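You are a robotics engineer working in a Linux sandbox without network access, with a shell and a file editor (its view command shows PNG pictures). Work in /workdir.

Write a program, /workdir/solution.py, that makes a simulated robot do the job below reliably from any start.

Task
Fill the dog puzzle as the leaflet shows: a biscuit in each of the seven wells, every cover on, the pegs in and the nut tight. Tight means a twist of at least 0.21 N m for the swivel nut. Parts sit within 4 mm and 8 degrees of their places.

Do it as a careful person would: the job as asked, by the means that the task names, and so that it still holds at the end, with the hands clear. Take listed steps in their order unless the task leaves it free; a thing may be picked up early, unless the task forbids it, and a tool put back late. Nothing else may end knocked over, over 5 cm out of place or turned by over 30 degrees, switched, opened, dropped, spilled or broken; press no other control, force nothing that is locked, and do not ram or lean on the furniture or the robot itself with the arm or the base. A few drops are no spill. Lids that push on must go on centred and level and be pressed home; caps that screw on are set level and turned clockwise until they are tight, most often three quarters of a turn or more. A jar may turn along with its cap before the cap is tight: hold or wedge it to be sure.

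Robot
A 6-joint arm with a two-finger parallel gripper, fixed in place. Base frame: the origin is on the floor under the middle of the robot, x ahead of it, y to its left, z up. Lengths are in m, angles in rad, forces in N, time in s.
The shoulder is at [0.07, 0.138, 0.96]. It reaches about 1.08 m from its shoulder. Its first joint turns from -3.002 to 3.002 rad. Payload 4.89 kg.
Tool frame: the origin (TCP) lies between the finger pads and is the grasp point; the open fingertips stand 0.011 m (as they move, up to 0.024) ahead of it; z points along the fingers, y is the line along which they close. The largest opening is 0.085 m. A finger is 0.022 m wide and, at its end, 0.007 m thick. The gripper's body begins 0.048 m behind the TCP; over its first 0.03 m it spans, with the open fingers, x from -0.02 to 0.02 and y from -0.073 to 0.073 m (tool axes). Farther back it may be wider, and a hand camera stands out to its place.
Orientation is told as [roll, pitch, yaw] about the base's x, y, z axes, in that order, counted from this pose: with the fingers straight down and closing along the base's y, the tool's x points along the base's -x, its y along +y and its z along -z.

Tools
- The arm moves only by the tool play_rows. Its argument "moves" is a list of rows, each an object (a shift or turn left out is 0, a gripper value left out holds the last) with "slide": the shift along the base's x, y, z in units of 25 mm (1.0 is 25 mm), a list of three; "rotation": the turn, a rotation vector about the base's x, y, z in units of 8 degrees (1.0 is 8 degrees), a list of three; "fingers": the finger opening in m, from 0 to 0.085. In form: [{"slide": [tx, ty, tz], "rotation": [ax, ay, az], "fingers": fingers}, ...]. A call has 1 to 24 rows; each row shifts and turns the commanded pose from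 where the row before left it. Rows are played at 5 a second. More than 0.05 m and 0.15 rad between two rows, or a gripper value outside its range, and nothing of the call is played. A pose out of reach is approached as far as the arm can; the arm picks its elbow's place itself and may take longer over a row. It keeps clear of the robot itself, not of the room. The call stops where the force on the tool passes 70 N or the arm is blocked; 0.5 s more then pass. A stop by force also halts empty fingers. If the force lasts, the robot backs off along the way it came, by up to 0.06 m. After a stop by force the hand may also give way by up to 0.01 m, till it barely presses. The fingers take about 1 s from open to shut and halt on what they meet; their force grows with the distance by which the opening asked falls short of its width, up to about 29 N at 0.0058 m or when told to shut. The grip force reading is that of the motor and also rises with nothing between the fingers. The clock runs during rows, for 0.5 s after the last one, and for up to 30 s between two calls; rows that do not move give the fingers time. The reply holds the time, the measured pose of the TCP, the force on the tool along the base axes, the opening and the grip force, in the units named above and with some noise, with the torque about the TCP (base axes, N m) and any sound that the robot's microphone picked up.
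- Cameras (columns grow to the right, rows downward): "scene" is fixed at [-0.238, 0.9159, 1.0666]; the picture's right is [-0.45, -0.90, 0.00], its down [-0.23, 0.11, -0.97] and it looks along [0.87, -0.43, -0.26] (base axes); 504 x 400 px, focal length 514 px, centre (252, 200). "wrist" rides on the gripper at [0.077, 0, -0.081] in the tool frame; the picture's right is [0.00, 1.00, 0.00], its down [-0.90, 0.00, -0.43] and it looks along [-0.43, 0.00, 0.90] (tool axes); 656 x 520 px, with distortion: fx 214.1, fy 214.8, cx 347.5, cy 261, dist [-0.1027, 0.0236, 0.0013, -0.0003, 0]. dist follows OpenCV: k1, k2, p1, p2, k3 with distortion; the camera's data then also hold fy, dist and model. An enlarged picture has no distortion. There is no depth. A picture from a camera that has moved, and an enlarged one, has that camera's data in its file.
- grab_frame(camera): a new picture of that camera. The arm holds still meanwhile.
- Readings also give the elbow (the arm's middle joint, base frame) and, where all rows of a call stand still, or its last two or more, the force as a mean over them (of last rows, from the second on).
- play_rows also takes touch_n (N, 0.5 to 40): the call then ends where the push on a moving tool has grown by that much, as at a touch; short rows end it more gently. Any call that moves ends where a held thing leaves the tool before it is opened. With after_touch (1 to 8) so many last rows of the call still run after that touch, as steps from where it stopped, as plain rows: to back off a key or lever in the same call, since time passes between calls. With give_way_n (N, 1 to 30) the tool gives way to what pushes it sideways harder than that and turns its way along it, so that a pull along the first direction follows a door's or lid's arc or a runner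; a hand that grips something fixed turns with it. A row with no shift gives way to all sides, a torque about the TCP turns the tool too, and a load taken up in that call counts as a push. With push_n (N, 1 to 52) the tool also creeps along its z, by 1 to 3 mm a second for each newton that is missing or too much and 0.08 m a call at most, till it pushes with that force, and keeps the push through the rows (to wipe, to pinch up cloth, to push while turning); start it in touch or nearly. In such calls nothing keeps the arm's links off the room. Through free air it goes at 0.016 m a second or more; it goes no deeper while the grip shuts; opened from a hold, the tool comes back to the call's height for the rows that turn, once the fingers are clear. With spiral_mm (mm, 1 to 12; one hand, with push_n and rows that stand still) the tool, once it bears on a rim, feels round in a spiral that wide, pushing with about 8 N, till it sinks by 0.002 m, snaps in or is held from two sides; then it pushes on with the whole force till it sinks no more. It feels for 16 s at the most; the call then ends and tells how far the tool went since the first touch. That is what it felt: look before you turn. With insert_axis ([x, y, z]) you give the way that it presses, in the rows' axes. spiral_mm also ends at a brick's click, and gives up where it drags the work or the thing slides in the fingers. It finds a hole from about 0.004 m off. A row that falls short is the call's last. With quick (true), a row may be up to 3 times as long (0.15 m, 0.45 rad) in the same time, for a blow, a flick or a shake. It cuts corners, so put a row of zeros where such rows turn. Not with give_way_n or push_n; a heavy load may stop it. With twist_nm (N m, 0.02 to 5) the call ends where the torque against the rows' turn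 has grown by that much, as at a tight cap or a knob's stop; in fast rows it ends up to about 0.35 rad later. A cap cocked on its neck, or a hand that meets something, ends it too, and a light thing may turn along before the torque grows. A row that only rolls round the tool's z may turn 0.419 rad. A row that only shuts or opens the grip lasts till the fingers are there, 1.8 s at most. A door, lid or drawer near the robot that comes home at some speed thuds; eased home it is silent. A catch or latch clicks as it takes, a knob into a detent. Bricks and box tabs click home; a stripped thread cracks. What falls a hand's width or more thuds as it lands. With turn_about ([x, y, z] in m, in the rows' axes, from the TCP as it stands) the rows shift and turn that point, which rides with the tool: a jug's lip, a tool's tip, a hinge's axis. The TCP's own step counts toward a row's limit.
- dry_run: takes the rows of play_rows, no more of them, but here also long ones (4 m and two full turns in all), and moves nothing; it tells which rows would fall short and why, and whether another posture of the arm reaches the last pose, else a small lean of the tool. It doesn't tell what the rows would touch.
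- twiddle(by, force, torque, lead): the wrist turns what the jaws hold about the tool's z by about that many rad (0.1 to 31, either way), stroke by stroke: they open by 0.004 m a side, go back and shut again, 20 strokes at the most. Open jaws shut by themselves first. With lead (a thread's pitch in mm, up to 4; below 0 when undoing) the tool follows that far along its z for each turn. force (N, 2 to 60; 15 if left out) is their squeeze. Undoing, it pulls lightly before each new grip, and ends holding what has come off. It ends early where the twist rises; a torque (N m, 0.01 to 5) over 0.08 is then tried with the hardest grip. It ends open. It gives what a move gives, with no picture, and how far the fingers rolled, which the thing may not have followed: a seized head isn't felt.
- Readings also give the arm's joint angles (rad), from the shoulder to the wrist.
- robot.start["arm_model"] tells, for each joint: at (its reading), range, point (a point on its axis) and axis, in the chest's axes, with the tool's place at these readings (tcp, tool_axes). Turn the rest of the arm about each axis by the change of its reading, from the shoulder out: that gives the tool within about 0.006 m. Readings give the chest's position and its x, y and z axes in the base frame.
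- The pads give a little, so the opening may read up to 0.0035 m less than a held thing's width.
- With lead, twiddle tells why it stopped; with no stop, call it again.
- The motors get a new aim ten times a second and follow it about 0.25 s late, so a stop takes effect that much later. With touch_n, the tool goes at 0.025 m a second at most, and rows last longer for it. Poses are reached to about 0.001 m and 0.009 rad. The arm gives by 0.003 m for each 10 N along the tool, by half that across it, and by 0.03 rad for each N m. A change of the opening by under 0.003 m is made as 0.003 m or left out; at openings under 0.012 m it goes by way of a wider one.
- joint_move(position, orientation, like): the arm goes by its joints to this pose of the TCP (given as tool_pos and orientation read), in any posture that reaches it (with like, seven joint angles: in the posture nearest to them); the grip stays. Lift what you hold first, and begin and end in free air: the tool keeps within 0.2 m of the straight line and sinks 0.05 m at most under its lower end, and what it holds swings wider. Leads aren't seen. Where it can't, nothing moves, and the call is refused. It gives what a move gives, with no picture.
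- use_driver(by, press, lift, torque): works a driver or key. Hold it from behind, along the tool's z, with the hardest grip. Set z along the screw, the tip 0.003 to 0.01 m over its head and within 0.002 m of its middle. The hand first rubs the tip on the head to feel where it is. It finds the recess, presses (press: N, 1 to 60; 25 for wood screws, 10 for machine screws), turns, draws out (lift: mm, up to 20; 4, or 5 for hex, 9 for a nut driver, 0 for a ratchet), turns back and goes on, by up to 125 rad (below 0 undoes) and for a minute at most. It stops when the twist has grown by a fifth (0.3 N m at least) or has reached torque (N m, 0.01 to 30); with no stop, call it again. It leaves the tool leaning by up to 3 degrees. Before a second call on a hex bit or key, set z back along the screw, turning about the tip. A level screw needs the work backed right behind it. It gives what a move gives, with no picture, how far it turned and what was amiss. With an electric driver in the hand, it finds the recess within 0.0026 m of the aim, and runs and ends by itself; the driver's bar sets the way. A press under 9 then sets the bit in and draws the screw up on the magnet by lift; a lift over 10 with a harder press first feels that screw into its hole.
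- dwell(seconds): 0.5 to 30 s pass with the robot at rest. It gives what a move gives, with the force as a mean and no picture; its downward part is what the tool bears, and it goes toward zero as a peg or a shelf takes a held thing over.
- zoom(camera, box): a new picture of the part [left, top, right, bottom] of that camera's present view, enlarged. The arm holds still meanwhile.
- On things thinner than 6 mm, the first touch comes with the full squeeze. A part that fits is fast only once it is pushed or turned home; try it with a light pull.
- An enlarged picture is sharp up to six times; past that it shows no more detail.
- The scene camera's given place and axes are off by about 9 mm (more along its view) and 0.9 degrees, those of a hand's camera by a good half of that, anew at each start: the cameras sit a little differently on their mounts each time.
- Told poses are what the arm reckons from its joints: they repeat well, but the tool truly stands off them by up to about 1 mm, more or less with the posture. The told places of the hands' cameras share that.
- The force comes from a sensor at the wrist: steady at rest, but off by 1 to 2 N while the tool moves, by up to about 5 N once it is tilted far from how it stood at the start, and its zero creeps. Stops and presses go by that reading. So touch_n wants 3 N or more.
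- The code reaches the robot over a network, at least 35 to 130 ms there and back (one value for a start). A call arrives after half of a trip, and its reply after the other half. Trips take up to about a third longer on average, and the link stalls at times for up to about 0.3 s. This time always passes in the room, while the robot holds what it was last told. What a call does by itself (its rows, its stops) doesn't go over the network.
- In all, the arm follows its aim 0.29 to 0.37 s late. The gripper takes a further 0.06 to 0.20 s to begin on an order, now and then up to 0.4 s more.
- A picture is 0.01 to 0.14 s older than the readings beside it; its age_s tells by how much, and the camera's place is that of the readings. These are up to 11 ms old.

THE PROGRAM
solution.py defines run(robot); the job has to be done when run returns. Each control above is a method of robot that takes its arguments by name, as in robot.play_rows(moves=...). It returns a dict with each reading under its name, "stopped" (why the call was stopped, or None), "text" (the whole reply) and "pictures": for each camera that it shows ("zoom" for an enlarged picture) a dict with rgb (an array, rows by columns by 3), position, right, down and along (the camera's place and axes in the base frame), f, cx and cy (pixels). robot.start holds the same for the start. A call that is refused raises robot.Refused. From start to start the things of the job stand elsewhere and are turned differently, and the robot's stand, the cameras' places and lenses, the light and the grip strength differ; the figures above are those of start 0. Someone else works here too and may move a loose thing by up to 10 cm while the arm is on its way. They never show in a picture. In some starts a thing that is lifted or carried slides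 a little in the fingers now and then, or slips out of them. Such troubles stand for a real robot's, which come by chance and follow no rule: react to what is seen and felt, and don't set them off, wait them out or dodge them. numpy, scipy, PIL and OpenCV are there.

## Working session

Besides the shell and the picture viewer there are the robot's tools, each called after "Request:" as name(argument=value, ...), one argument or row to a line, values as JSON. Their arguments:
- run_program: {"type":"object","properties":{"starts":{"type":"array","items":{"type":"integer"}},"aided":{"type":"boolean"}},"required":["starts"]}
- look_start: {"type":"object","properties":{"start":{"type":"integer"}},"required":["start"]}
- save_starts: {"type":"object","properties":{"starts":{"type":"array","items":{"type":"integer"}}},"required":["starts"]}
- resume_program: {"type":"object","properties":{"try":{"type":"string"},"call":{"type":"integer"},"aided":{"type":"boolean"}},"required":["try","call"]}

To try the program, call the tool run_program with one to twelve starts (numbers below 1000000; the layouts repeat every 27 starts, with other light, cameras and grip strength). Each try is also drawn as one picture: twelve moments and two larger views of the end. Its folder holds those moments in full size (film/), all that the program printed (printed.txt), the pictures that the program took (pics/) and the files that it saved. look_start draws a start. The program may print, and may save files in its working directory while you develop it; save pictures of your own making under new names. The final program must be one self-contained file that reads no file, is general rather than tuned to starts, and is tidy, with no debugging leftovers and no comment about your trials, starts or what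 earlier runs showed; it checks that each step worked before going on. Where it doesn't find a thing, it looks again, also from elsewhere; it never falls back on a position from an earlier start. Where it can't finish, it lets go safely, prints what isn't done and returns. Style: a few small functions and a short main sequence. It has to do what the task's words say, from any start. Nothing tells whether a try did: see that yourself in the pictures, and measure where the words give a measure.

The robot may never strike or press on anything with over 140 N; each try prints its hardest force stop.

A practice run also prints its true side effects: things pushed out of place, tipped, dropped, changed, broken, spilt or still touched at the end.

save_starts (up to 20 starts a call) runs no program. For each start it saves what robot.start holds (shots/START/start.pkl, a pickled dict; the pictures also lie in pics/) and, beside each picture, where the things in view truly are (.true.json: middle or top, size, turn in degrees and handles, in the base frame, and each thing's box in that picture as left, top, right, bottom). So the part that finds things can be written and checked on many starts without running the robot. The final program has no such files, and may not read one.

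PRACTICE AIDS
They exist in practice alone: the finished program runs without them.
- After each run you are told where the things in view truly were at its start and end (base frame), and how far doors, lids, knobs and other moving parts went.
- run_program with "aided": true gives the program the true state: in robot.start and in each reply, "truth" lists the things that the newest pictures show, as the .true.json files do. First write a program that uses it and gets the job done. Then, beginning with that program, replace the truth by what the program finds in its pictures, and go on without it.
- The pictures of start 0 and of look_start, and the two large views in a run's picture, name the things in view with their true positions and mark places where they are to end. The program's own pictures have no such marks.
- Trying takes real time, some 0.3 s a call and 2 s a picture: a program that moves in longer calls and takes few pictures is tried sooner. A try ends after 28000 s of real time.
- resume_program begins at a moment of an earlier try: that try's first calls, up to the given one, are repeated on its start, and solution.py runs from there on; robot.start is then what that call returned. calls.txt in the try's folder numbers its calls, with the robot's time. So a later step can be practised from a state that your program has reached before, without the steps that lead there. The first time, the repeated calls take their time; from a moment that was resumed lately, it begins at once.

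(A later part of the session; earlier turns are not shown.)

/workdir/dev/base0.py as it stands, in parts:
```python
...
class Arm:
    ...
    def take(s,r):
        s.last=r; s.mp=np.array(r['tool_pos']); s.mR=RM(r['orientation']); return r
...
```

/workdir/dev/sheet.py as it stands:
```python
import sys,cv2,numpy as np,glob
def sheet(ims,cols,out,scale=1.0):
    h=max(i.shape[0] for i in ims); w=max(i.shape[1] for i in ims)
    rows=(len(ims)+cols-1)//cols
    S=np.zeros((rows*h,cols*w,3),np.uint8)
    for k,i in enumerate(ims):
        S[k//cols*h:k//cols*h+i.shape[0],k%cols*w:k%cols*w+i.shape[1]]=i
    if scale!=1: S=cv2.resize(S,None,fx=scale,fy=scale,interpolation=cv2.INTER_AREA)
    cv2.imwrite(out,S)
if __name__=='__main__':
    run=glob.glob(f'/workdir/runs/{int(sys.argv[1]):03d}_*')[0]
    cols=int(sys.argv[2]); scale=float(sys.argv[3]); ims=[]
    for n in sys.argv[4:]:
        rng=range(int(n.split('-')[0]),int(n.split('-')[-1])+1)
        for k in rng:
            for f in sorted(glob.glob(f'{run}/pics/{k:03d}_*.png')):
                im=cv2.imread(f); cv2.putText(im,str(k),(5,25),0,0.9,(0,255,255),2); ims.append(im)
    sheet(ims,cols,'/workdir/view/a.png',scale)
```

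```bash
cd /workdir; head -75 runs/006_start11/printed.txt | cut -c1-230; python3 - <<'E'
import sys; sys.path.insert(0,'dev')
import cv2,glob
from sheet import sheet
sheet([cv2.imread(f) for f in sorted(glob.glob('runs/006_start11/pics/*zoom.png'))],2,'view/a.png')
E
```

```text
go [ 0.48 -0.05  0.8 ] err [-0.7  0.7 -0.3] [0. 0. 0.] None [] 2.4
[0, 0, 0] 1 {} None moved [-0.1 -0.1  0. ] z 0.7997 [0.0, -0.002, 0.0] [0.2, -0.1, 0.1] 0.0852 0.1 None 3.3
[0, 0, 0] 1 {} None moved [0.  0.  0.1] z 0.7998 [0.0, -0.002, 0.0] [0.2, 0.1, 0.0] 0.0852 0.0 None 4.3
[0, 0, 0] 1 {} None moved [ 0.   0.  -0.1] z 0.7997 [0.0, -0.002, 0.0] [0.0, -0.1, 0.1] 0.0852 0.1 None 5.2
[0.3, 0, 0] 1 {} None moved [ 1.1 -0.2  0.1] z 0.7998 [0.0, -0.002, 0.0] [-0.5, 0.2, 0.0] 0.0852 0.1 None 6.2
[0.3, 0, 0] 1 {} None moved [ 0.   0.  -0.1] z 0.7997 [0.0, -0.002, 0.0] [-0.4, 0.2, 0.1] 0.0852 0.1 None 7.1
[0.3, 0, 0] 1 {} None moved [0. 0. 0.] z 0.7997 [0.0, -0.002, 0.0] [-0.2, -0.1, 0.0] 0.0852 0.0 None 8.1
[0.3, 0, 0] 1 {} None moved [0. 0. 0.] z 0.7997 [0.0, -0.002, 0.0] [-0.4, 0.0, 0.1] 0.0852 0.0 None 9.0
[0, -0.3, 0] 1 {} None moved [ 0.7 -0.8  0. ] z 0.7997 [0.0, -0.002, 0.0] [-0.6, -0.2, 0.1] 0.0852 0.0 None 10.0
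[0, -0.3, 0] 1 {} None moved [0. 0. 0.] z 0.7997 [0.0, -0.002, 0.0] [-0.7, -0.1, 0.3] 0.0852 0.1 None 10.9
[0, -0.3, 0] 1 {} None moved [0. 0. 0.] z 0.7997 [0.0, -0.002, 0.0] [-0.7, 0.0, 0.3] 0.0852 0.0 None 11.9
[0, -0.3, 0] 1 {} None moved [0. 0. 0.] z 0.7997 [0.0, -0.002, 0.0] [-0.4, 0.1, 0.1] 0.0852 0.0 None 13.0
[0, 1, 0] 1 {} None moved [0. 0. 0.] z 0.7997 [0.0, -0.002, 0.0] [-0.6, -0.2, 0.3] 0.0852 0.0 None 14.0
[0, 1, 0] 1 {} None moved [-0.4  1.5  0.2] z 0.7999 [0.0, -0.002, 0.0] [-0.2, 0.0, 0.0] 0.0852 0.2 None 15.0
[-1, 0, 0] 1 {} None moved [-0.7  0.6 -0.2] z 0.7997 [0.0, -0.002, 0.0] [-0.3, -0.2, 0.3] 0.0852 0.0 None 15.9
[-1, 0, 0] 1 {} None moved [-0.6 -1.   0.1] z 0.7998 [0.0, -0.002, 0.0] [0.1, -0.2, 0.0] 0.0852 0.0 None 16.9
[30, 0, 0] 1 {} None moved [29.3  0.2  0.2] z 0.8 [0.0, 0.002, 0.0] [-0.2, 0.0, 0.1] 0.0852 0.0 None 17.9
[0, 0, 0] 1 {} None moved [ 0.  -0.2  0. ] z 0.8 [0.0, -0.002, 0.0] [-0.2, 0.1, 0.1] 0.0852 0.1 None 18.8
[-30, 0, 0] 1 {} None moved [-30.    0.9   0. ] z 0.8 [0.0, -0.003, 0.0] [-0.2, 0.0, 0.1] 0.0852 0.0 None 19.8
[0, 0, 0] 1 {} None moved [0.1 0.  0.1] z 0.8001 [0.0, -0.002, 0.0] [0.1, 0.1, 0.2] 0.0852 0.0 None 20.8
[30, 0, 0] 1 {} None moved [29.9 -0.4  0.1] z 0.8002 [0.0, 0.002, 0.0] [-0.5, -0.3, 0.2] 0.0852 0.0 None 21.7
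[0, 0, 0] 1 {} None moved [ 0.1 -0.2  0.1] z 0.8003 [0.0, -0.002, 0.0] [-0.4, -0.2, 0.1] 0.0852 0.0 None 22.7
[-30, 0, 0] 1 {} None moved [-30.3  -0.1  -0.9] z 0.7994 [0.0, -0.003, 0.0] [-0.1, 0.0, 0.4] 0.0852 0.1 None 23.7
[0, 0, 0] 1 {} None moved [0.1 0.1 0.1] z 0.7995 [0.0, -0.002, 0.0] [0.0, -0.3, 0.2] 0.0852 0.0 None 24.6
[0, 0, 0] 1 {} 0.085 moved [ 0.  -0.1  0. ] z 0.7995 [0.0, -0.002, 0.0] [0.0, -0.1, 0.3] 0.0852 0.1 None 25.6
[0, 0, np.float64(-64.5)] 5 {'touch_n': 3} None moved [  0.2   0.2 -48.5] z 0.751 [0.0, 0.0, 0.0] [-0.1, 0.3, 3.0] 0.0852 0.0 stopped in row 5: the force on the tool changed by as much as was asked; the commanded pose now lies on 
clock: 28.6
tool_pos: [0.4787, -0.0489, 0.751]
orientation: [0.0, 0.0, 0.0]
contact_force: [-0.1, 0.3, 3.0]
ft_torque: [-0.01, -0.05, 0.01]
gripper_width: 0.0852
grip_force: 0.0
joint angles: [-0.44, 0.368, 0.0, 2.389, 2.759, 1.571, -0.44]
elbow: [0.202, -0.0589, 1.3562]
joints allow a turn about the tool's z of: [3.491, -2.618]
chest position: [0.0001, 0.0001, 0.9599]
chest axes: [[1.0, 0.0, 0.0], [0.0, 1.0, 0.0], [0.0, 0.0, 1.0]]
stopped in row 5: the force on the tool changed by as much as was asked; the commanded pose now lies on the row's line, as far along as the tool got
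[0, 0, 0] 2 {} None moved [-0.1  0.   0. ] z 0.751 [0.0, -0.002, 0.0] [-0.2, -0.3, 1.1] 0.0852 0.3 None 29.8
[0, 0, 1] 1 {} None moved [ 0.  -0.2  0.7] z 0.7517 [0.0, -0.002, 0.0] [-0.2, 0.2, 0.5] 0.0852 0.0 None 30.7
[0, 0, 1] 1 {} None moved [0.2 0.1 1.1] z 0.7528 [0.0, -0.002, 0.0] [-0.3, 0.2, 0.3] 0.0852 0.1 None 31.7
[0, 0, 1] 1 {} None moved [ 0.  -0.2  1.1] z 0.7539 [0.0, -0.002, 0.0] [0.0, 0.4, 0.3] 0.0852 0.0 None 32.6
[0, 0, 10] 1 {} None moved [0.  0.2 9.8] z 0.7637 [0.0, -0.002, 0.0] [0.0, -0.2, 0.1] 0.0852 0.0 None 33.7
[0, 0, 0] 1 {} 0.05 moved [0.  0.  0.1] z 0.7638 [0.0, -0.002, 0.0] [0.0, -0.1, 0.0] 0.0504 0.1 None 35.2
[0, 0, np.float64(-28.800000000000047)] 5 {'touch_n': 3} None moved [ 0.  0. -3.] z 0.7608 [0.0, 0.0, 0.0] [0.2, 0.0, 1.3] 0.0504 0.2 stopped in row 3: the force on the tool changed by as much as was asked; the commanded pose now 
[0, 0, 0] 2 {} None moved [-0.1  0.   0. ] z 0.7608 [0.0, -0.002, 0.0] [0.1, 0.2, 0.8] 0.0504 0.1 None 37.5
[0, 0, 1] 1 {} None moved [ 0.1 -0.1  1.1] z 0.7619 [0.0, -0.002, 0.0] [-0.1, -0.3, -0.1] 0.0504 0.1 None 38.5
[0, 0, 1] 1 {} None moved [0.  0.2 1.2] z 0.7631 [0.0, -0.002, 0.0] [0.5, -0.1, 0.3] 0.0504 0.0 None 39.5
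[0, 0, 1] 1 {} None moved [ 0.  -0.2  1. ] z 0.7641 [0.0, -0.002, 0.0] [0.6, -0.2, 0.2] 0.0504 0.0 None 40.4
[0, 0, 10] 1 {} None moved [-0.1  0.2  9.2] z 0.7733 [0.0, -0.002, 0.0] [0.0, 0.0, 0.2] 0.0504 0.0 None 41.4
[0, 0, 0] 1 {} 0.03 moved [0. 0. 0.] z 0.7733 [0.0, -0.002, 0.0] [0.2, 0.1, 0.4] 0.0304 0.0 None 42.7
[0, 0, np.float64(-38.3)] 5 {'touch_n': 3} None moved [ 0.4 -0.2 -9.8] z 0.7635 [0.0, -0.002, 0.0] [0.1, -0.1, 1.4] 0.0304 0.1 stopped in row 3: the force on the tool changed by as much as was asked; the commanded pose now lies on
[0, 0, 0] 2 {} None moved [-0.2  0.   0. ] z 0.7635 [0.0, -0.002, 0.0] [-0.1, -0.3, 0.6] 0.0304 0.0 None 45.5
[0, 0, 1] 1 {} None moved [ 0.  -0.1  0.9] z 0.7644 [0.0, -0.002, 0.0] [0.1, 0.0, 0.4] 0.0304 0.1 None 46.4
[0, 0, 1] 1 {} None moved [0.1 0.2 1.1] z 0.7655 [0.0, -0.002, 0.0] [-0.2, 0.3, 0.0] 0.0304 0.0 None 47.4
[0, 0, 1] 1 {} None moved [-0.2  0.   0.8] z 0.7663 [0.0, -0.002, 0.0] [0.0, 0.3, 0.0] 0.0304 0.1 None 48.4
[0, 0, 10] 1 {} None moved [-0.1  0.1  9.6] z 0.7759 [0.0, -0.002, 0.0] [-0.2, 0.3, 0.0] 0.0304 0.0 None 49.3
[0, 0, 0] 1 {} 0.018 moved [0.1 0.  0.1] z 0.776 [0.0, -0.002, 0.0] [0.0, 0.3, 0.1] 0.0184 0.0 None 50.7
[0, 0, np.float64(-41.000000000000036)] 5 {'touch_n': 3} None moved [  0.5  -0.1 -12. ] z 0.764 [0.0, -0.002, 0.0] [-0.8, 0.5, 1.5] 0.0184 0.0 stopped in row 3: the force on the tool changed by as much as was asked; the commanded 
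[0, 0, 0] 2 {} None moved [0. 0. 0.] z 0.764 [0.0, -0.002, 0.0] [-0.3, 0.0, 0.5] 0.0184 0.0 None 53.4
[0, 0, 1] 1 {} None moved [-0.8  0.5  1. ] z 0.765 [0.0, -0.002, 0.0] [0.0, 0.3, 0.1] 0.0184 0.1 None 54.4
[0, 0, 1] 1 {} None moved [ 0.  -0.2  1.1] z 0.7661 [0.0, -0.002, 0.0] [-0.1, -0.1, 0.3] 0.0184 0.0 None 55.4
[0, 0, 1] 1 {} None moved [0.  0.2 0.9] z 0.767 [0.0, -0.002, 0.0] [-0.2, -0.2, 0.0] 0.0184 0.0 None 56.3
[0, 0, 10] 1 {} None moved [ 0.  -0.2 10.2] z 0.7772 [0.0, -0.002, 0.0] [0.0, -0.3, -0.2] 0.0184 0.0 None 57.2
go [ 0.48 -0.05  0.86] err [0.1 0.4 0.1] [ 0.    -0.003  0.   ] None [] 58.6
go [ 0.59 -0.32  0.86] err [-0.5 -0.8 -1. ] [ 0.005  -0.0003 -0.    ] None [] 61.0
go [ 0.59  -0.32   0.778] err [ 0.  -0.9  0.7] [ 0.0023 -0.0019  0.002 ] None [] 62.3
[0, 0, 0] 1 {} 0 moved [-0.1  0.  -0.1] z 0.7786 [0.003, 0.0, -0.698] [0.1, 0.2, 0.7] 0.0175 24.7 None 64.0
clock: 64.0
tool_pos: [0.5899, -0.3209, 0.7786]
orientation: [0.003, 0.0, -0.698]
contact_force: [0.1, 0.2, 0.7]
mean force: [0.03, 0.24, 0.68]
ft_torque: [-0.05, -0.02, 0.01]
```

View /workdir/view/a.png

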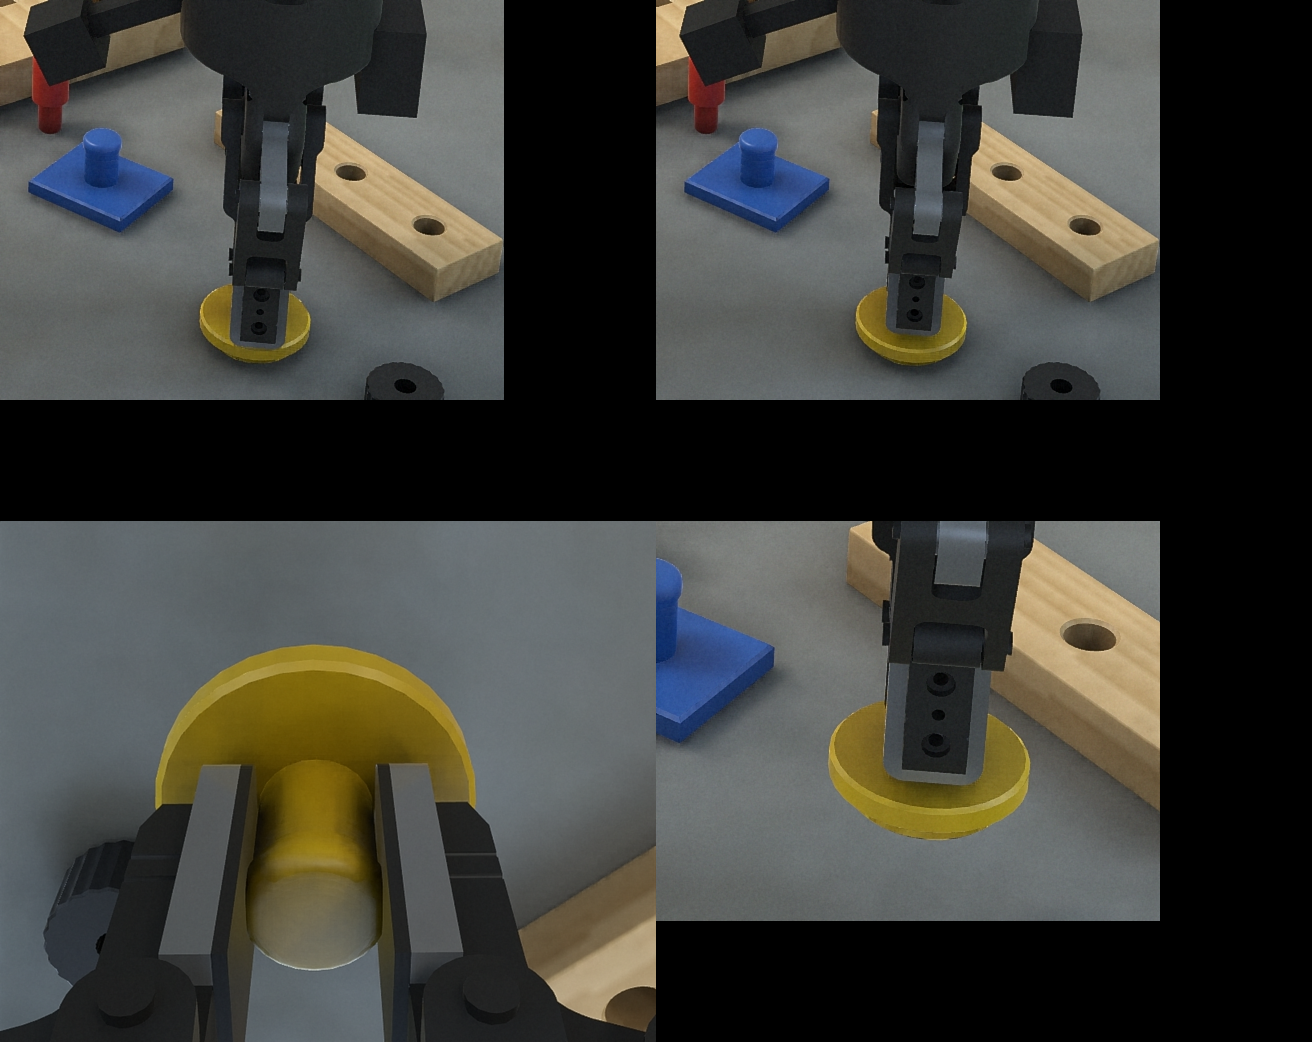

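```bash
cd /workdir; cat dev/base0.py - > solution.py <<'E'
def run(robot):
    a=Arm(robot)
    C=np.array(robot.start['tool_pos']); T=np.array([0.85,-0.1,0.83])
    def path(*pts,tag='',**kw):
        nonlocal C
        rows=[]
        for p in pts: rows.append({'slide':list((p-C)/.025)}); C=p
        r=a.take(robot.play_rows(moves=rows,**kw))
        print(tag,'cmd',np.round((C-T)*1000,1),'err',np.round((a.mp-C)*1000,1),r['orientation'],r['joint angles'],r['clock'])
    path(*[C+(T-C)*k/12 for k in range(1,13)])
    mm=lambda *v: np.array(v)/1000
    for k in range(10): path(T+mm(0,.3*k,0),tag='creep y')
    for k in range(8): path(T+mm(0,8+.3*k,0),T+mm(0,.3*k,0),tag='jump y')
    for k in range(8): path(T+mm(0,8+.3*k,0),T+mm(0,8+.3*k,0),T+mm(0,8+.3*k,0),T+mm(0,.3*k,0),tag='hold jump y')
    for k in range(8): path(T+mm(.3*k,0,0),tag='creep x')
    for k in range(8): path(T+mm(.3*k-6,6,10),T+mm(.3*k-6,6,10),T+mm(.3*k,0,0),tag='jump x')
    for k in range(8): path(*[T+mm(0,0,-3*k-j) for j in (1,2,3)],tag='down')
    for k in range(6): path(*[T+mm(s*(-1)**j,s*(-1)**j+.3*k,s*(-1)**j) for j,s in enumerate((4,3,2,1.5,1,.5,0))],tag='dither')
    for k in range(3): r=a.take(robot.dwell(seconds=2)); print(np.round((a.mp-C)*1000,1))
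E
```

```text
(no output)
```

Request:
run_program(
  starts=[11],
)

```text
start 11: the program ran to its end; ended at 85 s after 60 calls; force stops 0; side effects: none; picture: runs/007_start11/film.png
truly, at the start (base frame, m): dog puzzle board middle [0.619, 0.046, 0.765], turned -91.0 degrees; dog biscuit middle [0.65, 0.439, 0.749], turned -56.0 degrees; dog biscuit middle [0.664, 0.386, 0.749], turned -36.0 degrees; dog biscuit middle [0.677, 0.334, 0.749], turned -16.0 degrees; dog biscuit middle [0.691, 0.282, 0.749], turned 4.0 degrees; dog biscuit middle [0.708, 0.426, 0.749], turned 24.0 degrees; dog biscuit middle [0.722, 0.373, 0.749], turned 44.0 degrees; dog biscuit middle [0.735, 0.321, 0.749], turned 64.0 degrees; puzzle slider middle [0.598, -0.199, 0.755], turned 110.0 degrees; puzzle slider middle [0.435, 0.117, 0.755], turned 30.0 degrees; swivel bone middle [0.492, 0.46, 0.745], turned -19.0 degrees; locking peg middle [0.456, -0.161, 0.762], turned 68.0 degrees; locking peg middle [0.609, -0.14, 0.762], turned -91.0 degrees; locking peg middle [0.45, -0.201, 0.762], turned 167.0 degrees; round lid middle [0.59, -0.32, 0.757], turned 79.0 degrees; square lid middle [0.805, -0.147, 0.757], turned 51.0 degrees
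truly, at the end (base frame, m): dog puzzle board middle [0.619, 0.046, 0.765], turned -91.0 degrees; dog biscuit middle [0.65, 0.439, 0.749], turned -56.0 degrees; dog biscuit middle [0.664, 0.386, 0.749], turned -36.0 degrees; dog biscuit middle [0.677, 0.334, 0.749], turned -16.0 degrees; dog biscuit middle [0.691, 0.282, 0.749], turned 4.0 degrees; dog biscuit middle [0.708, 0.426, 0.749], turned 24.0 degrees; dog biscuit middle [0.722, 0.373, 0.749], turned 44.0 degrees; dog biscuit middle [0.735, 0.321, 0.749], turned 64.0 degrees; puzzle slider middle [0.598, -0.199, 0.755], turned 110.0 degrees; puzzle slider middle [0.435, 0.117, 0.755], turned 30.0 degrees; swivel bone middle [0.492, 0.46, 0.745], turned -19.0 degrees; locking peg middle [0.456, -0.161, 0.762], turned 68.0 degrees; locking peg middle [0.609, -0.14, 0.762], turned -91.0 degrees; locking peg middle [0.45, -0.201, 0.762], turned 167.0 degrees; round lid middle [0.59, -0.32, 0.757], turned 79.0 degrees; square lid middle [0.805, -0.147, 0.757], turned 51.0 degrees
. ] err [ 0.  -0.3  0.4] [0.0, 0.0, 0.0] [-0.295, 0.878, 0.0, 1.112, 1.99, 1.571, -0.295] 45.0
jump x cmd [0.6 0.  0. ] err [-0.2 -0.1 -0.1] [0.0, 0.0, 0.0] [-0.295, 0.878, 0.0, 1.112, 1.99, 1.571, -0.295] 46.3
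jump x cmd [0.9 0.  0. ] err [-0.9  0.7  0.4] [0.0, 0.0, 0.0] [-0.295, 0.876, 0.0, 1.114, 1.99, 1.571, -0.293] 47.7
jump x cmd [1.2 0.  0. ] err [0.  0.2 0.5] [0.0, 0.0, 0.0] [-0.295, 0.88, 0.0, 1.107, 1.988, 1.571, -0.293] 49.0
jump x cmd [1.5 0.  0. ] err [-0.5  0.4  0.3] [0.0, 0.0, 0.0] [-0.295, 0.88, 0.0, 1.11, 1.99, 1.571, -0.293] 50.4
jump x cmd [1.8 0.  0. ] err [-0.7  0.4  0.2] [0.0, 0.0, 0.0] [-0.295, 0.88, 0.0, 1.108, 1.988, 1.571, -0.293] 51.7
jump x cmd [2.1 0.  0. ] err [-0.6  0.4  0.3] [0.0, 0.0, 0.0] [-0.295, 0.88, 0.0, 1.107, 1.988, 1.571, -0.293] 53.1
down cmd [ 0.  0. -3.] err [-0.2  0.3  0.8] [0.0, -0.002, 0.0] [-0.295, 0.88, 0.0, 1.117, 1.997, 1.571, -0.295] 54.4
down cmd [ 0.  0. -6.] err [-0.2  0.4  0.4] [0.0, 0.0, 0.0] [-0.295, 0.883, 0.0, 1.119, 2.002, 1.571, -0.295] 55.8
down cmd [ 0.  0. -9.] err [-0.2  0.1  0. ] [0.0, -0.002, 0.0] [-0.295, 0.887, 0.0, 1.121, 2.009, 1.571, -0.295] 57.2
down cmd [  0.   0. -12.] err [-0.1  0.3  0.3] [0.0, -0.002, 0.0] [-0.295, 0.888, 0.0, 1.122, 2.012, 1.571, -0.295] 58.5
down cmd [  0.   0. -15.] err [-0.3 -0.1  0.2] [0.0, -0.002, 0.0] [-0.295, 0.894, 0.0, 1.126, 2.019, 1.571, -0.295] 60.0
down cmd [  0.   0. -18.] err [ 0.  -0.1  0.2] [0.0, -0.002, 0.0] [-0.295, 0.897, 0.0, 1.127, 2.025, 1.571, -0.295] 61.3
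down cmd [  0.   0. -21.] err [0.  0.  0.2] [0.0, -0.002, 0.0] [-0.295, 0.901, 0.0, 1.127, 2.028, 1.571, -0.295] 62.7
down cmd [  0.   0. -24.] err [0.  0.1 0.4] [0.0, 0.0, 0.0] [-0.295, 0.904, 0.0, 1.129, 2.033, 1.571, -0.295] 64.1
dither cmd [0. 0. 0.] err [-0.1  0.4  0.5] [0.0, -0.002, 0.0] [-0.295, 0.876, 0.0, 1.114, 1.991, 1.571, -0.293] 66.2
dither cmd [0.  0.3 0. ] err [-0.3  0.3  0.3] [0.0, -0.002, 0.0] [-0.295, 0.876, 0.0, 1.115, 1.993, 1.571, -0.293] 68.4
dither cmd [0.  0.6 0. ] err [-0.6  0.6  0.2] [0.0, -0.002, 0.0] [-0.293, 0.874, 0.0, 1.117, 1.993, 1.571, -0.293] 70.5
dither cmd [0.  0.9 0. ] err [-0.6  0.2  0.3] [0.0, -0.002, 0.0] [-0.293, 0.874, 0.0, 1.117, 1.993, 1.571, -0.293] 72.7
dither cmd [0.  1.2 0. ] err [-0.8  0.  -0.1] [0.0, -0.002, 0.0] [-0.293, 0.874, 0.0, 1.117, 1.993, 1.571, -0.293] 74.8
dither cmd [0.  1.5 0. ] err [-0.7 -0.1 -0.2] [0.0, -0.002, 0.0] [-0.293, 0.876, 0.0, 1.117, 1.993, 1.571, -0.293] 77.0
[-0.7 -0.1 -0.2]
[-0.7 -0.1 -0.2]
[-0.7 -0.1 -0.2]
```

```bash
cd /workdir; cat runs/007*/printed.txt
```

```text
 cmd [0. 0. 0.] err [-0.2 -0.1  0.3] [0.0, 0.002, 0.0] [-0.295, 0.878, 0.0, 1.11, 1.986, 1.571, -0.295] 3.1
creep y cmd [0. 0. 0.] err [-0.2 -0.1  0.1] [0.0, -0.002, 0.0] [-0.295, 0.876, 0.0, 1.115, 1.991, 1.571, -0.295] 4.1
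creep y cmd [0.  0.3 0. ] err [-0.2 -0.5  0.2] [0.0, -0.002, 0.0] [-0.295, 0.876, 0.0, 1.115, 1.991, 1.571, -0.295] 5.1
creep y cmd [0.  0.6 0. ] err [-0.7  1.   0.1] [0.0, -0.002, 0.0] [-0.293, 0.874, 0.0, 1.117, 1.993, 1.571, -0.293] 6.0
creep y cmd [0.  0.9 0. ] err [-0.7  0.6  0.1] [0.0, -0.002, 0.0] [-0.293, 0.874, 0.0, 1.117, 1.993, 1.571, -0.293] 7.0
creep y cmd [0.  1.2 0. ] err [-0.7  0.3  0.1] [0.0, -0.002, 0.0] [-0.293, 0.874, 0.0, 1.117, 1.993, 1.571, -0.293] 8.0
creep y cmd [0.  1.5 0. ] err [-0.7  0.   0.1] [0.0, -0.002, 0.0] [-0.293, 0.874, 0.0, 1.117, 1.993, 1.571, -0.293] 8.9
creep y cmd [0.  1.8 0. ] err [0.1 0.4 0.3] [0.0, -0.002, 0.0] [-0.291, 0.876, 0.0, 1.115, 1.991, 1.571, -0.291] 9.9
creep y cmd [0.  2.1 0. ] err [0.  0.  0.3] [0.0, -0.002, 0.0] [-0.293, 0.876, 0.0, 1.115, 1.991, 1.571, -0.291] 10.8
creep y cmd [0.  2.4 0. ] err [ 0.1 -0.2  0.3] [0.0, -0.002, 0.0] [-0.291, 0.876, 0.0, 1.115, 1.991, 1.571, -0.291] 11.8
creep y cmd [0.  2.7 0. ] err [-0.9 -0.1  0.1] [0.0, -0.002, 0.0] [-0.291, 0.874, 0.0, 1.119, 1.995, 1.571, -0.291] 13.0
jump y cmd [0. 0. 0.] err [-0.5  0.1  0.3] [0.0, -0.002, 0.0] [-0.295, 0.876, 0.0, 1.115, 1.991, 1.571, -0.295] 14.1
jump y cmd [0.  0.3 0. ] err [-0.7  0.3  0.4] [0.0, -0.002, 0.0] [-0.295, 0.874, 0.0, 1.117, 1.993, 1.571, -0.293] 15.3
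jump y cmd [0.  0.6 0. ] err [-0.2  0.4  0.5] [0.0, -0.002, 0.0] [-0.295, 0.876, 0.0, 1.115, 1.991, 1.571, -0.293] 16.4
jump y cmd [0.  0.9 0. ] err [-0.4  0.5  0.5] [0.0, -0.002, 0.0] [-0.293, 0.874, 0.0, 1.117, 1.993, 1.571, -0.293] 17.6
jump y cmd [0.  1.2 0. ] err [-0.5  0.3  0. ] [0.0, -0.002, 0.0] [-0.293, 0.874, 0.0, 1.117, 1.993, 1.571, -0.293] 18.7
jump y cmd [0.  1.5 0. ] err [-0.6  0.4  0. ] [0.0, -0.002, 0.0] [-0.293, 0.874, 0.0, 1.117, 1.993, 1.571, -0.293] 19.9
jump y cmd [0.  1.8 0. ] err [0.  0.4 0. ] [0.0, -0.002, 0.0] [-0.293, 0.876, 0.0, 1.115, 1.993, 1.571, -0.291] 21.0
jump y cmd [0.  2.1 0. ] err [-0.3  0.3 -0.1] [0.0, -0.002, 0.0] [-0.291, 0.876, 0.0, 1.117, 1.993, 1.571, -0.291] 22.1
hold jump y cmd [0. 0. 0.] err [-0.7  0.1  0.7] [0.0, -0.002, 0.0] [-0.295, 0.874, 0.0, 1.117, 1.991, 1.571, -0.295] 23.7
hold jump y cmd [0.  0.3 0. ] err [-0.7  0.1  0.6] [0.0, -0.002, 0.0] [-0.295, 0.874, 0.0, 1.117, 1.991, 1.571, -0.295] 25.3
hold jump y cmd [0.  0.6 0. ] err [-0.4  0.2  0.7] [0.0, -0.002, 0.0] [-0.295, 0.874, 0.0, 1.115, 1.991, 1.571, -0.293] 26.8
hold jump y cmd [0.  0.9 0. ] err [-0.4 -0.2  0.5] [0.0, 0.0, 0.0] [-0.295, 0.876, 0.0, 1.115, 1.991, 1.571, -0.293] 28.4
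hold jump y cmd [0.  1.2 0. ] err [-0.4  0.   0.4] [0.0, 0.0, 0.0] [-0.293, 0.876, 0.0, 1.115, 1.991, 1.571, -0.293] 29.9
hold jump y cmd [0.  1.5 0. ] err [-0.2  0.3  0.1] [0.0, -0.002, 0.0] [-0.293, 0.876, 0.0, 1.115, 1.991, 1.571, -0.293] 31.5
hold jump y cmd [0.  1.8 0. ] err [-0.2  0.2  0. ] [0.0, -0.002, 0.0] [-0.293, 0.876, 0.0, 1.115, 1.991, 1.571, -0.291] 33.1
hold jump y cmd [0.  2.1 0. ] err [-0.3  0.1  0. ] [0.0, -0.002, 0.0] [-0.293, 0.876, 0.0, 1.117, 1.993, 1.571, -0.291] 34.6
creep x cmd [0. 0. 0.] err [-0.3  0.1  0.3] [0.0, -0.002, 0.0] [-0.295, 0.876, 0.0, 1.117, 1.993, 1.571, -0.295] 35.6
creep x cmd [0.3 0.  0. ] err [-0.6  0.1  0.3] [0.0, -0.002, 0.0] [-0.295, 0.876, 0.0, 1.117, 1.993, 1.571, -0.295] 36.5
creep x cmd [0.6 0.  0. ] err [-0.9  0.2  0.3] [0.0, -0.002, 0.0] [-0.295, 0.876, 0.0, 1.117, 1.993, 1.571, -0.295] 37.5
creep x cmd [0.9 0.  0. ] err [-0.4  0.4  0.1] [0.0, -0.002, 0.0] [-0.295, 0.878, 0.0, 1.11, 1.99, 1.571, -0.293] 38.4
creep x cmd [1.2 0.  0. ] err [-0.7  0.3  0.1] [0.0, -0.002, 0.0] [-0.295, 0.878, 0.0, 1.11, 1.99, 1.571, -0.293] 39.4
creep x cmd [1.5 0.  0. ] err [-1.   0.3  0.1] [0.0, -0.002, 0.0] [-0.295, 0.878, 0.0, 1.11, 1.99, 1.571, -0.293] 40.3
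creep x cmd [1.8 0.  0. ] err [-0.4 -0.1  0.2] [0.0, 0.0, 0.0] [-0.295, 0.881, 0.0, 1.107, 1.988, 1.571, -0.295] 41.3
creep x cmd [2.1 0.  0. ] err [-0.7  0.   0.2] [0.0, -0.002, 0.0] [-0.295, 0.881, 0.0, 1.107, 1.988, 1.571, -0.295] 42.2
jump x cmd [0. 0. 0.] err [-0.6  0.3  0.5] [0.0, 0.0, 0.0] [-0.295, 0.876, 0.0, 1.115, 1.991, 1.571, -0.295] 43.6
jump x cmd [0.3 0.  0. ] err [ 0.  -0.3  0.4] [0.0, 0.0, 0.0] [-0.295, 0.878, 0.0, 1.112, 1.99, 1.571, -0.295] 45.0
jump x cmd [0.6 0.  0. ] err [-0.2 -0.1 -0.1] [0.0, 0.0, 0.0] [-0.295, 0.878, 0.0, 1.112, 1.99, 1.571, -0.295] 46.3
jump x cmd [0.9 0.  0. ] err [-0.9  0.7  0.4] [0.0, 0.0, 0.0] [-0.295, 0.876, 0.0, 1.114, 1.99, 1.571, -0.293] 47.7
jump x cmd [1.2 0.  0. ] err [0.  0.2 0.5] [0.0, 0.0, 0.0] [-0.295, 0.88, 0.0, 1.107, 1.988, 1.571, -0.293] 49.0
jump x cmd [1.5 0.  0. ] err [-0.5  0.4  0.3] [0.0, 0.0, 0.0] [-0.295, 0.88, 0.0, 1.11, 1.99, 1.571, -0.293] 50.4
jump x cmd [1.8 0.  0. ] err [-0.7  0.4  0.2] [0.0, 0.0, 0.0] [-0.295, 0.88, 0.0, 1.108, 1.988, 1.571, -0.293] 51.7
jump x cmd [2.1 0.  0. ] err [-0.6  0.4  0.3] [0.0, 0.0, 0.0] [-0.295, 0.88, 0.0, 1.107, 1.988, 1.571, -0.293] 53.1
down cmd [ 0.  0. -3.] err [-0.2  0.3  0.8] [0.0, -0.002, 0.0] [-0.295, 0.88, 0.0, 1.117, 1.997, 1.571, -0.295] 54.4
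down cmd [ 0.  0. -6.] err [-0.2  0.4  0.4] [0.0, 0.0, 0.0] [-0.295, 0.883, 0.0, 1.119, 2.002, 1.571, -0.295] 55.8
down cmd [ 0.  0. -9.] err [-0.2  0.1  0. ] [0.0, -0.002, 0.0] [-0.295, 0.887, 0.0, 1.121, 2.009, 1.571, -0.295] 57.2
down cmd [  0.   0. -12.] err [-0.1  0.3  0.3] [0.0, -0.002, 0.0] [-0.295, 0.888, 0.0, 1.122, 2.012, 1.571, -0.295] 58.5
down cmd [  0.   0. -15.] err [-0.3 -0.1  0.2] [0.0, -0.002, 0.0] [-0.295, 0.894, 0.0, 1.126, 2.019, 1.571, -0.295] 60.0
down cmd [  0.   0. -18.] err [ 0.  -0.1  0.2] [0.0, -0.002, 0.0] [-0.295, 0.897, 0.0, 1.127, 2.025, 1.571, -0.295] 61.3
down cmd [  0.   0. -21.] err [0.  0.  0.2] [0.0, -0.002, 0.0] [-0.295, 0.901, 0.0, 1.127, 2.028, 1.571, -0.295] 62.7
down cmd [  0.   0. -24.] err [0.  0.1 0.4] [0.0, 0.0, 0.0] [-0.295, 0.904, 0.0, 1.129, 2.033, 1.571, -0.295] 64.1
dither cmd [0. 0. 0.] err [-0.1  0.4  0.5] [0.0, -0.002, 0.0] [-0.295, 0.876, 0.0, 1.114, 1.991, 1.571, -0.293] 66.2
dither cmd [0.  0.3 0. ] err [-0.3  0.3  0.3] [0.0, -0.002, 0.0] [-0.295, 0.876, 0.0, 1.115, 1.993, 1.571, -0.293] 68.4
dither cmd [0.  0.6 0. ] err [-0.6  0.6  0.2] [0.0, -0.002, 0.0] [-0.293, 0.874, 0.0, 1.117, 1.993, 1.571, -0.293] 70.5
dither cmd [0.  0.9 0. ] err [-0.6  0.2  0.3] [0.0, -0.002, 0.0] [-0.293, 0.874, 0.0, 1.117, 1.993, 1.571, -0.293] 72.7
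dither cmd [0.  1.2 0. ] err [-0.8  0.  -0.1] [0.0, -0.002, 0.0] [-0.293, 0.874, 0.0, 1.117, 1.993, 1.571, -0.293] 74.8
dither cmd [0.  1.5 0. ] err [-0.7 -0.1 -0.2] [0.0, -0.002, 0.0] [-0.293, 0.876, 0.0, 1.117, 1.993, 1.571, -0.293] 77.0
[-0.7 -0.1 -0.2]
[-0.7 -0.1 -0.2]
[-0.7 -0.1 -0.2]
```

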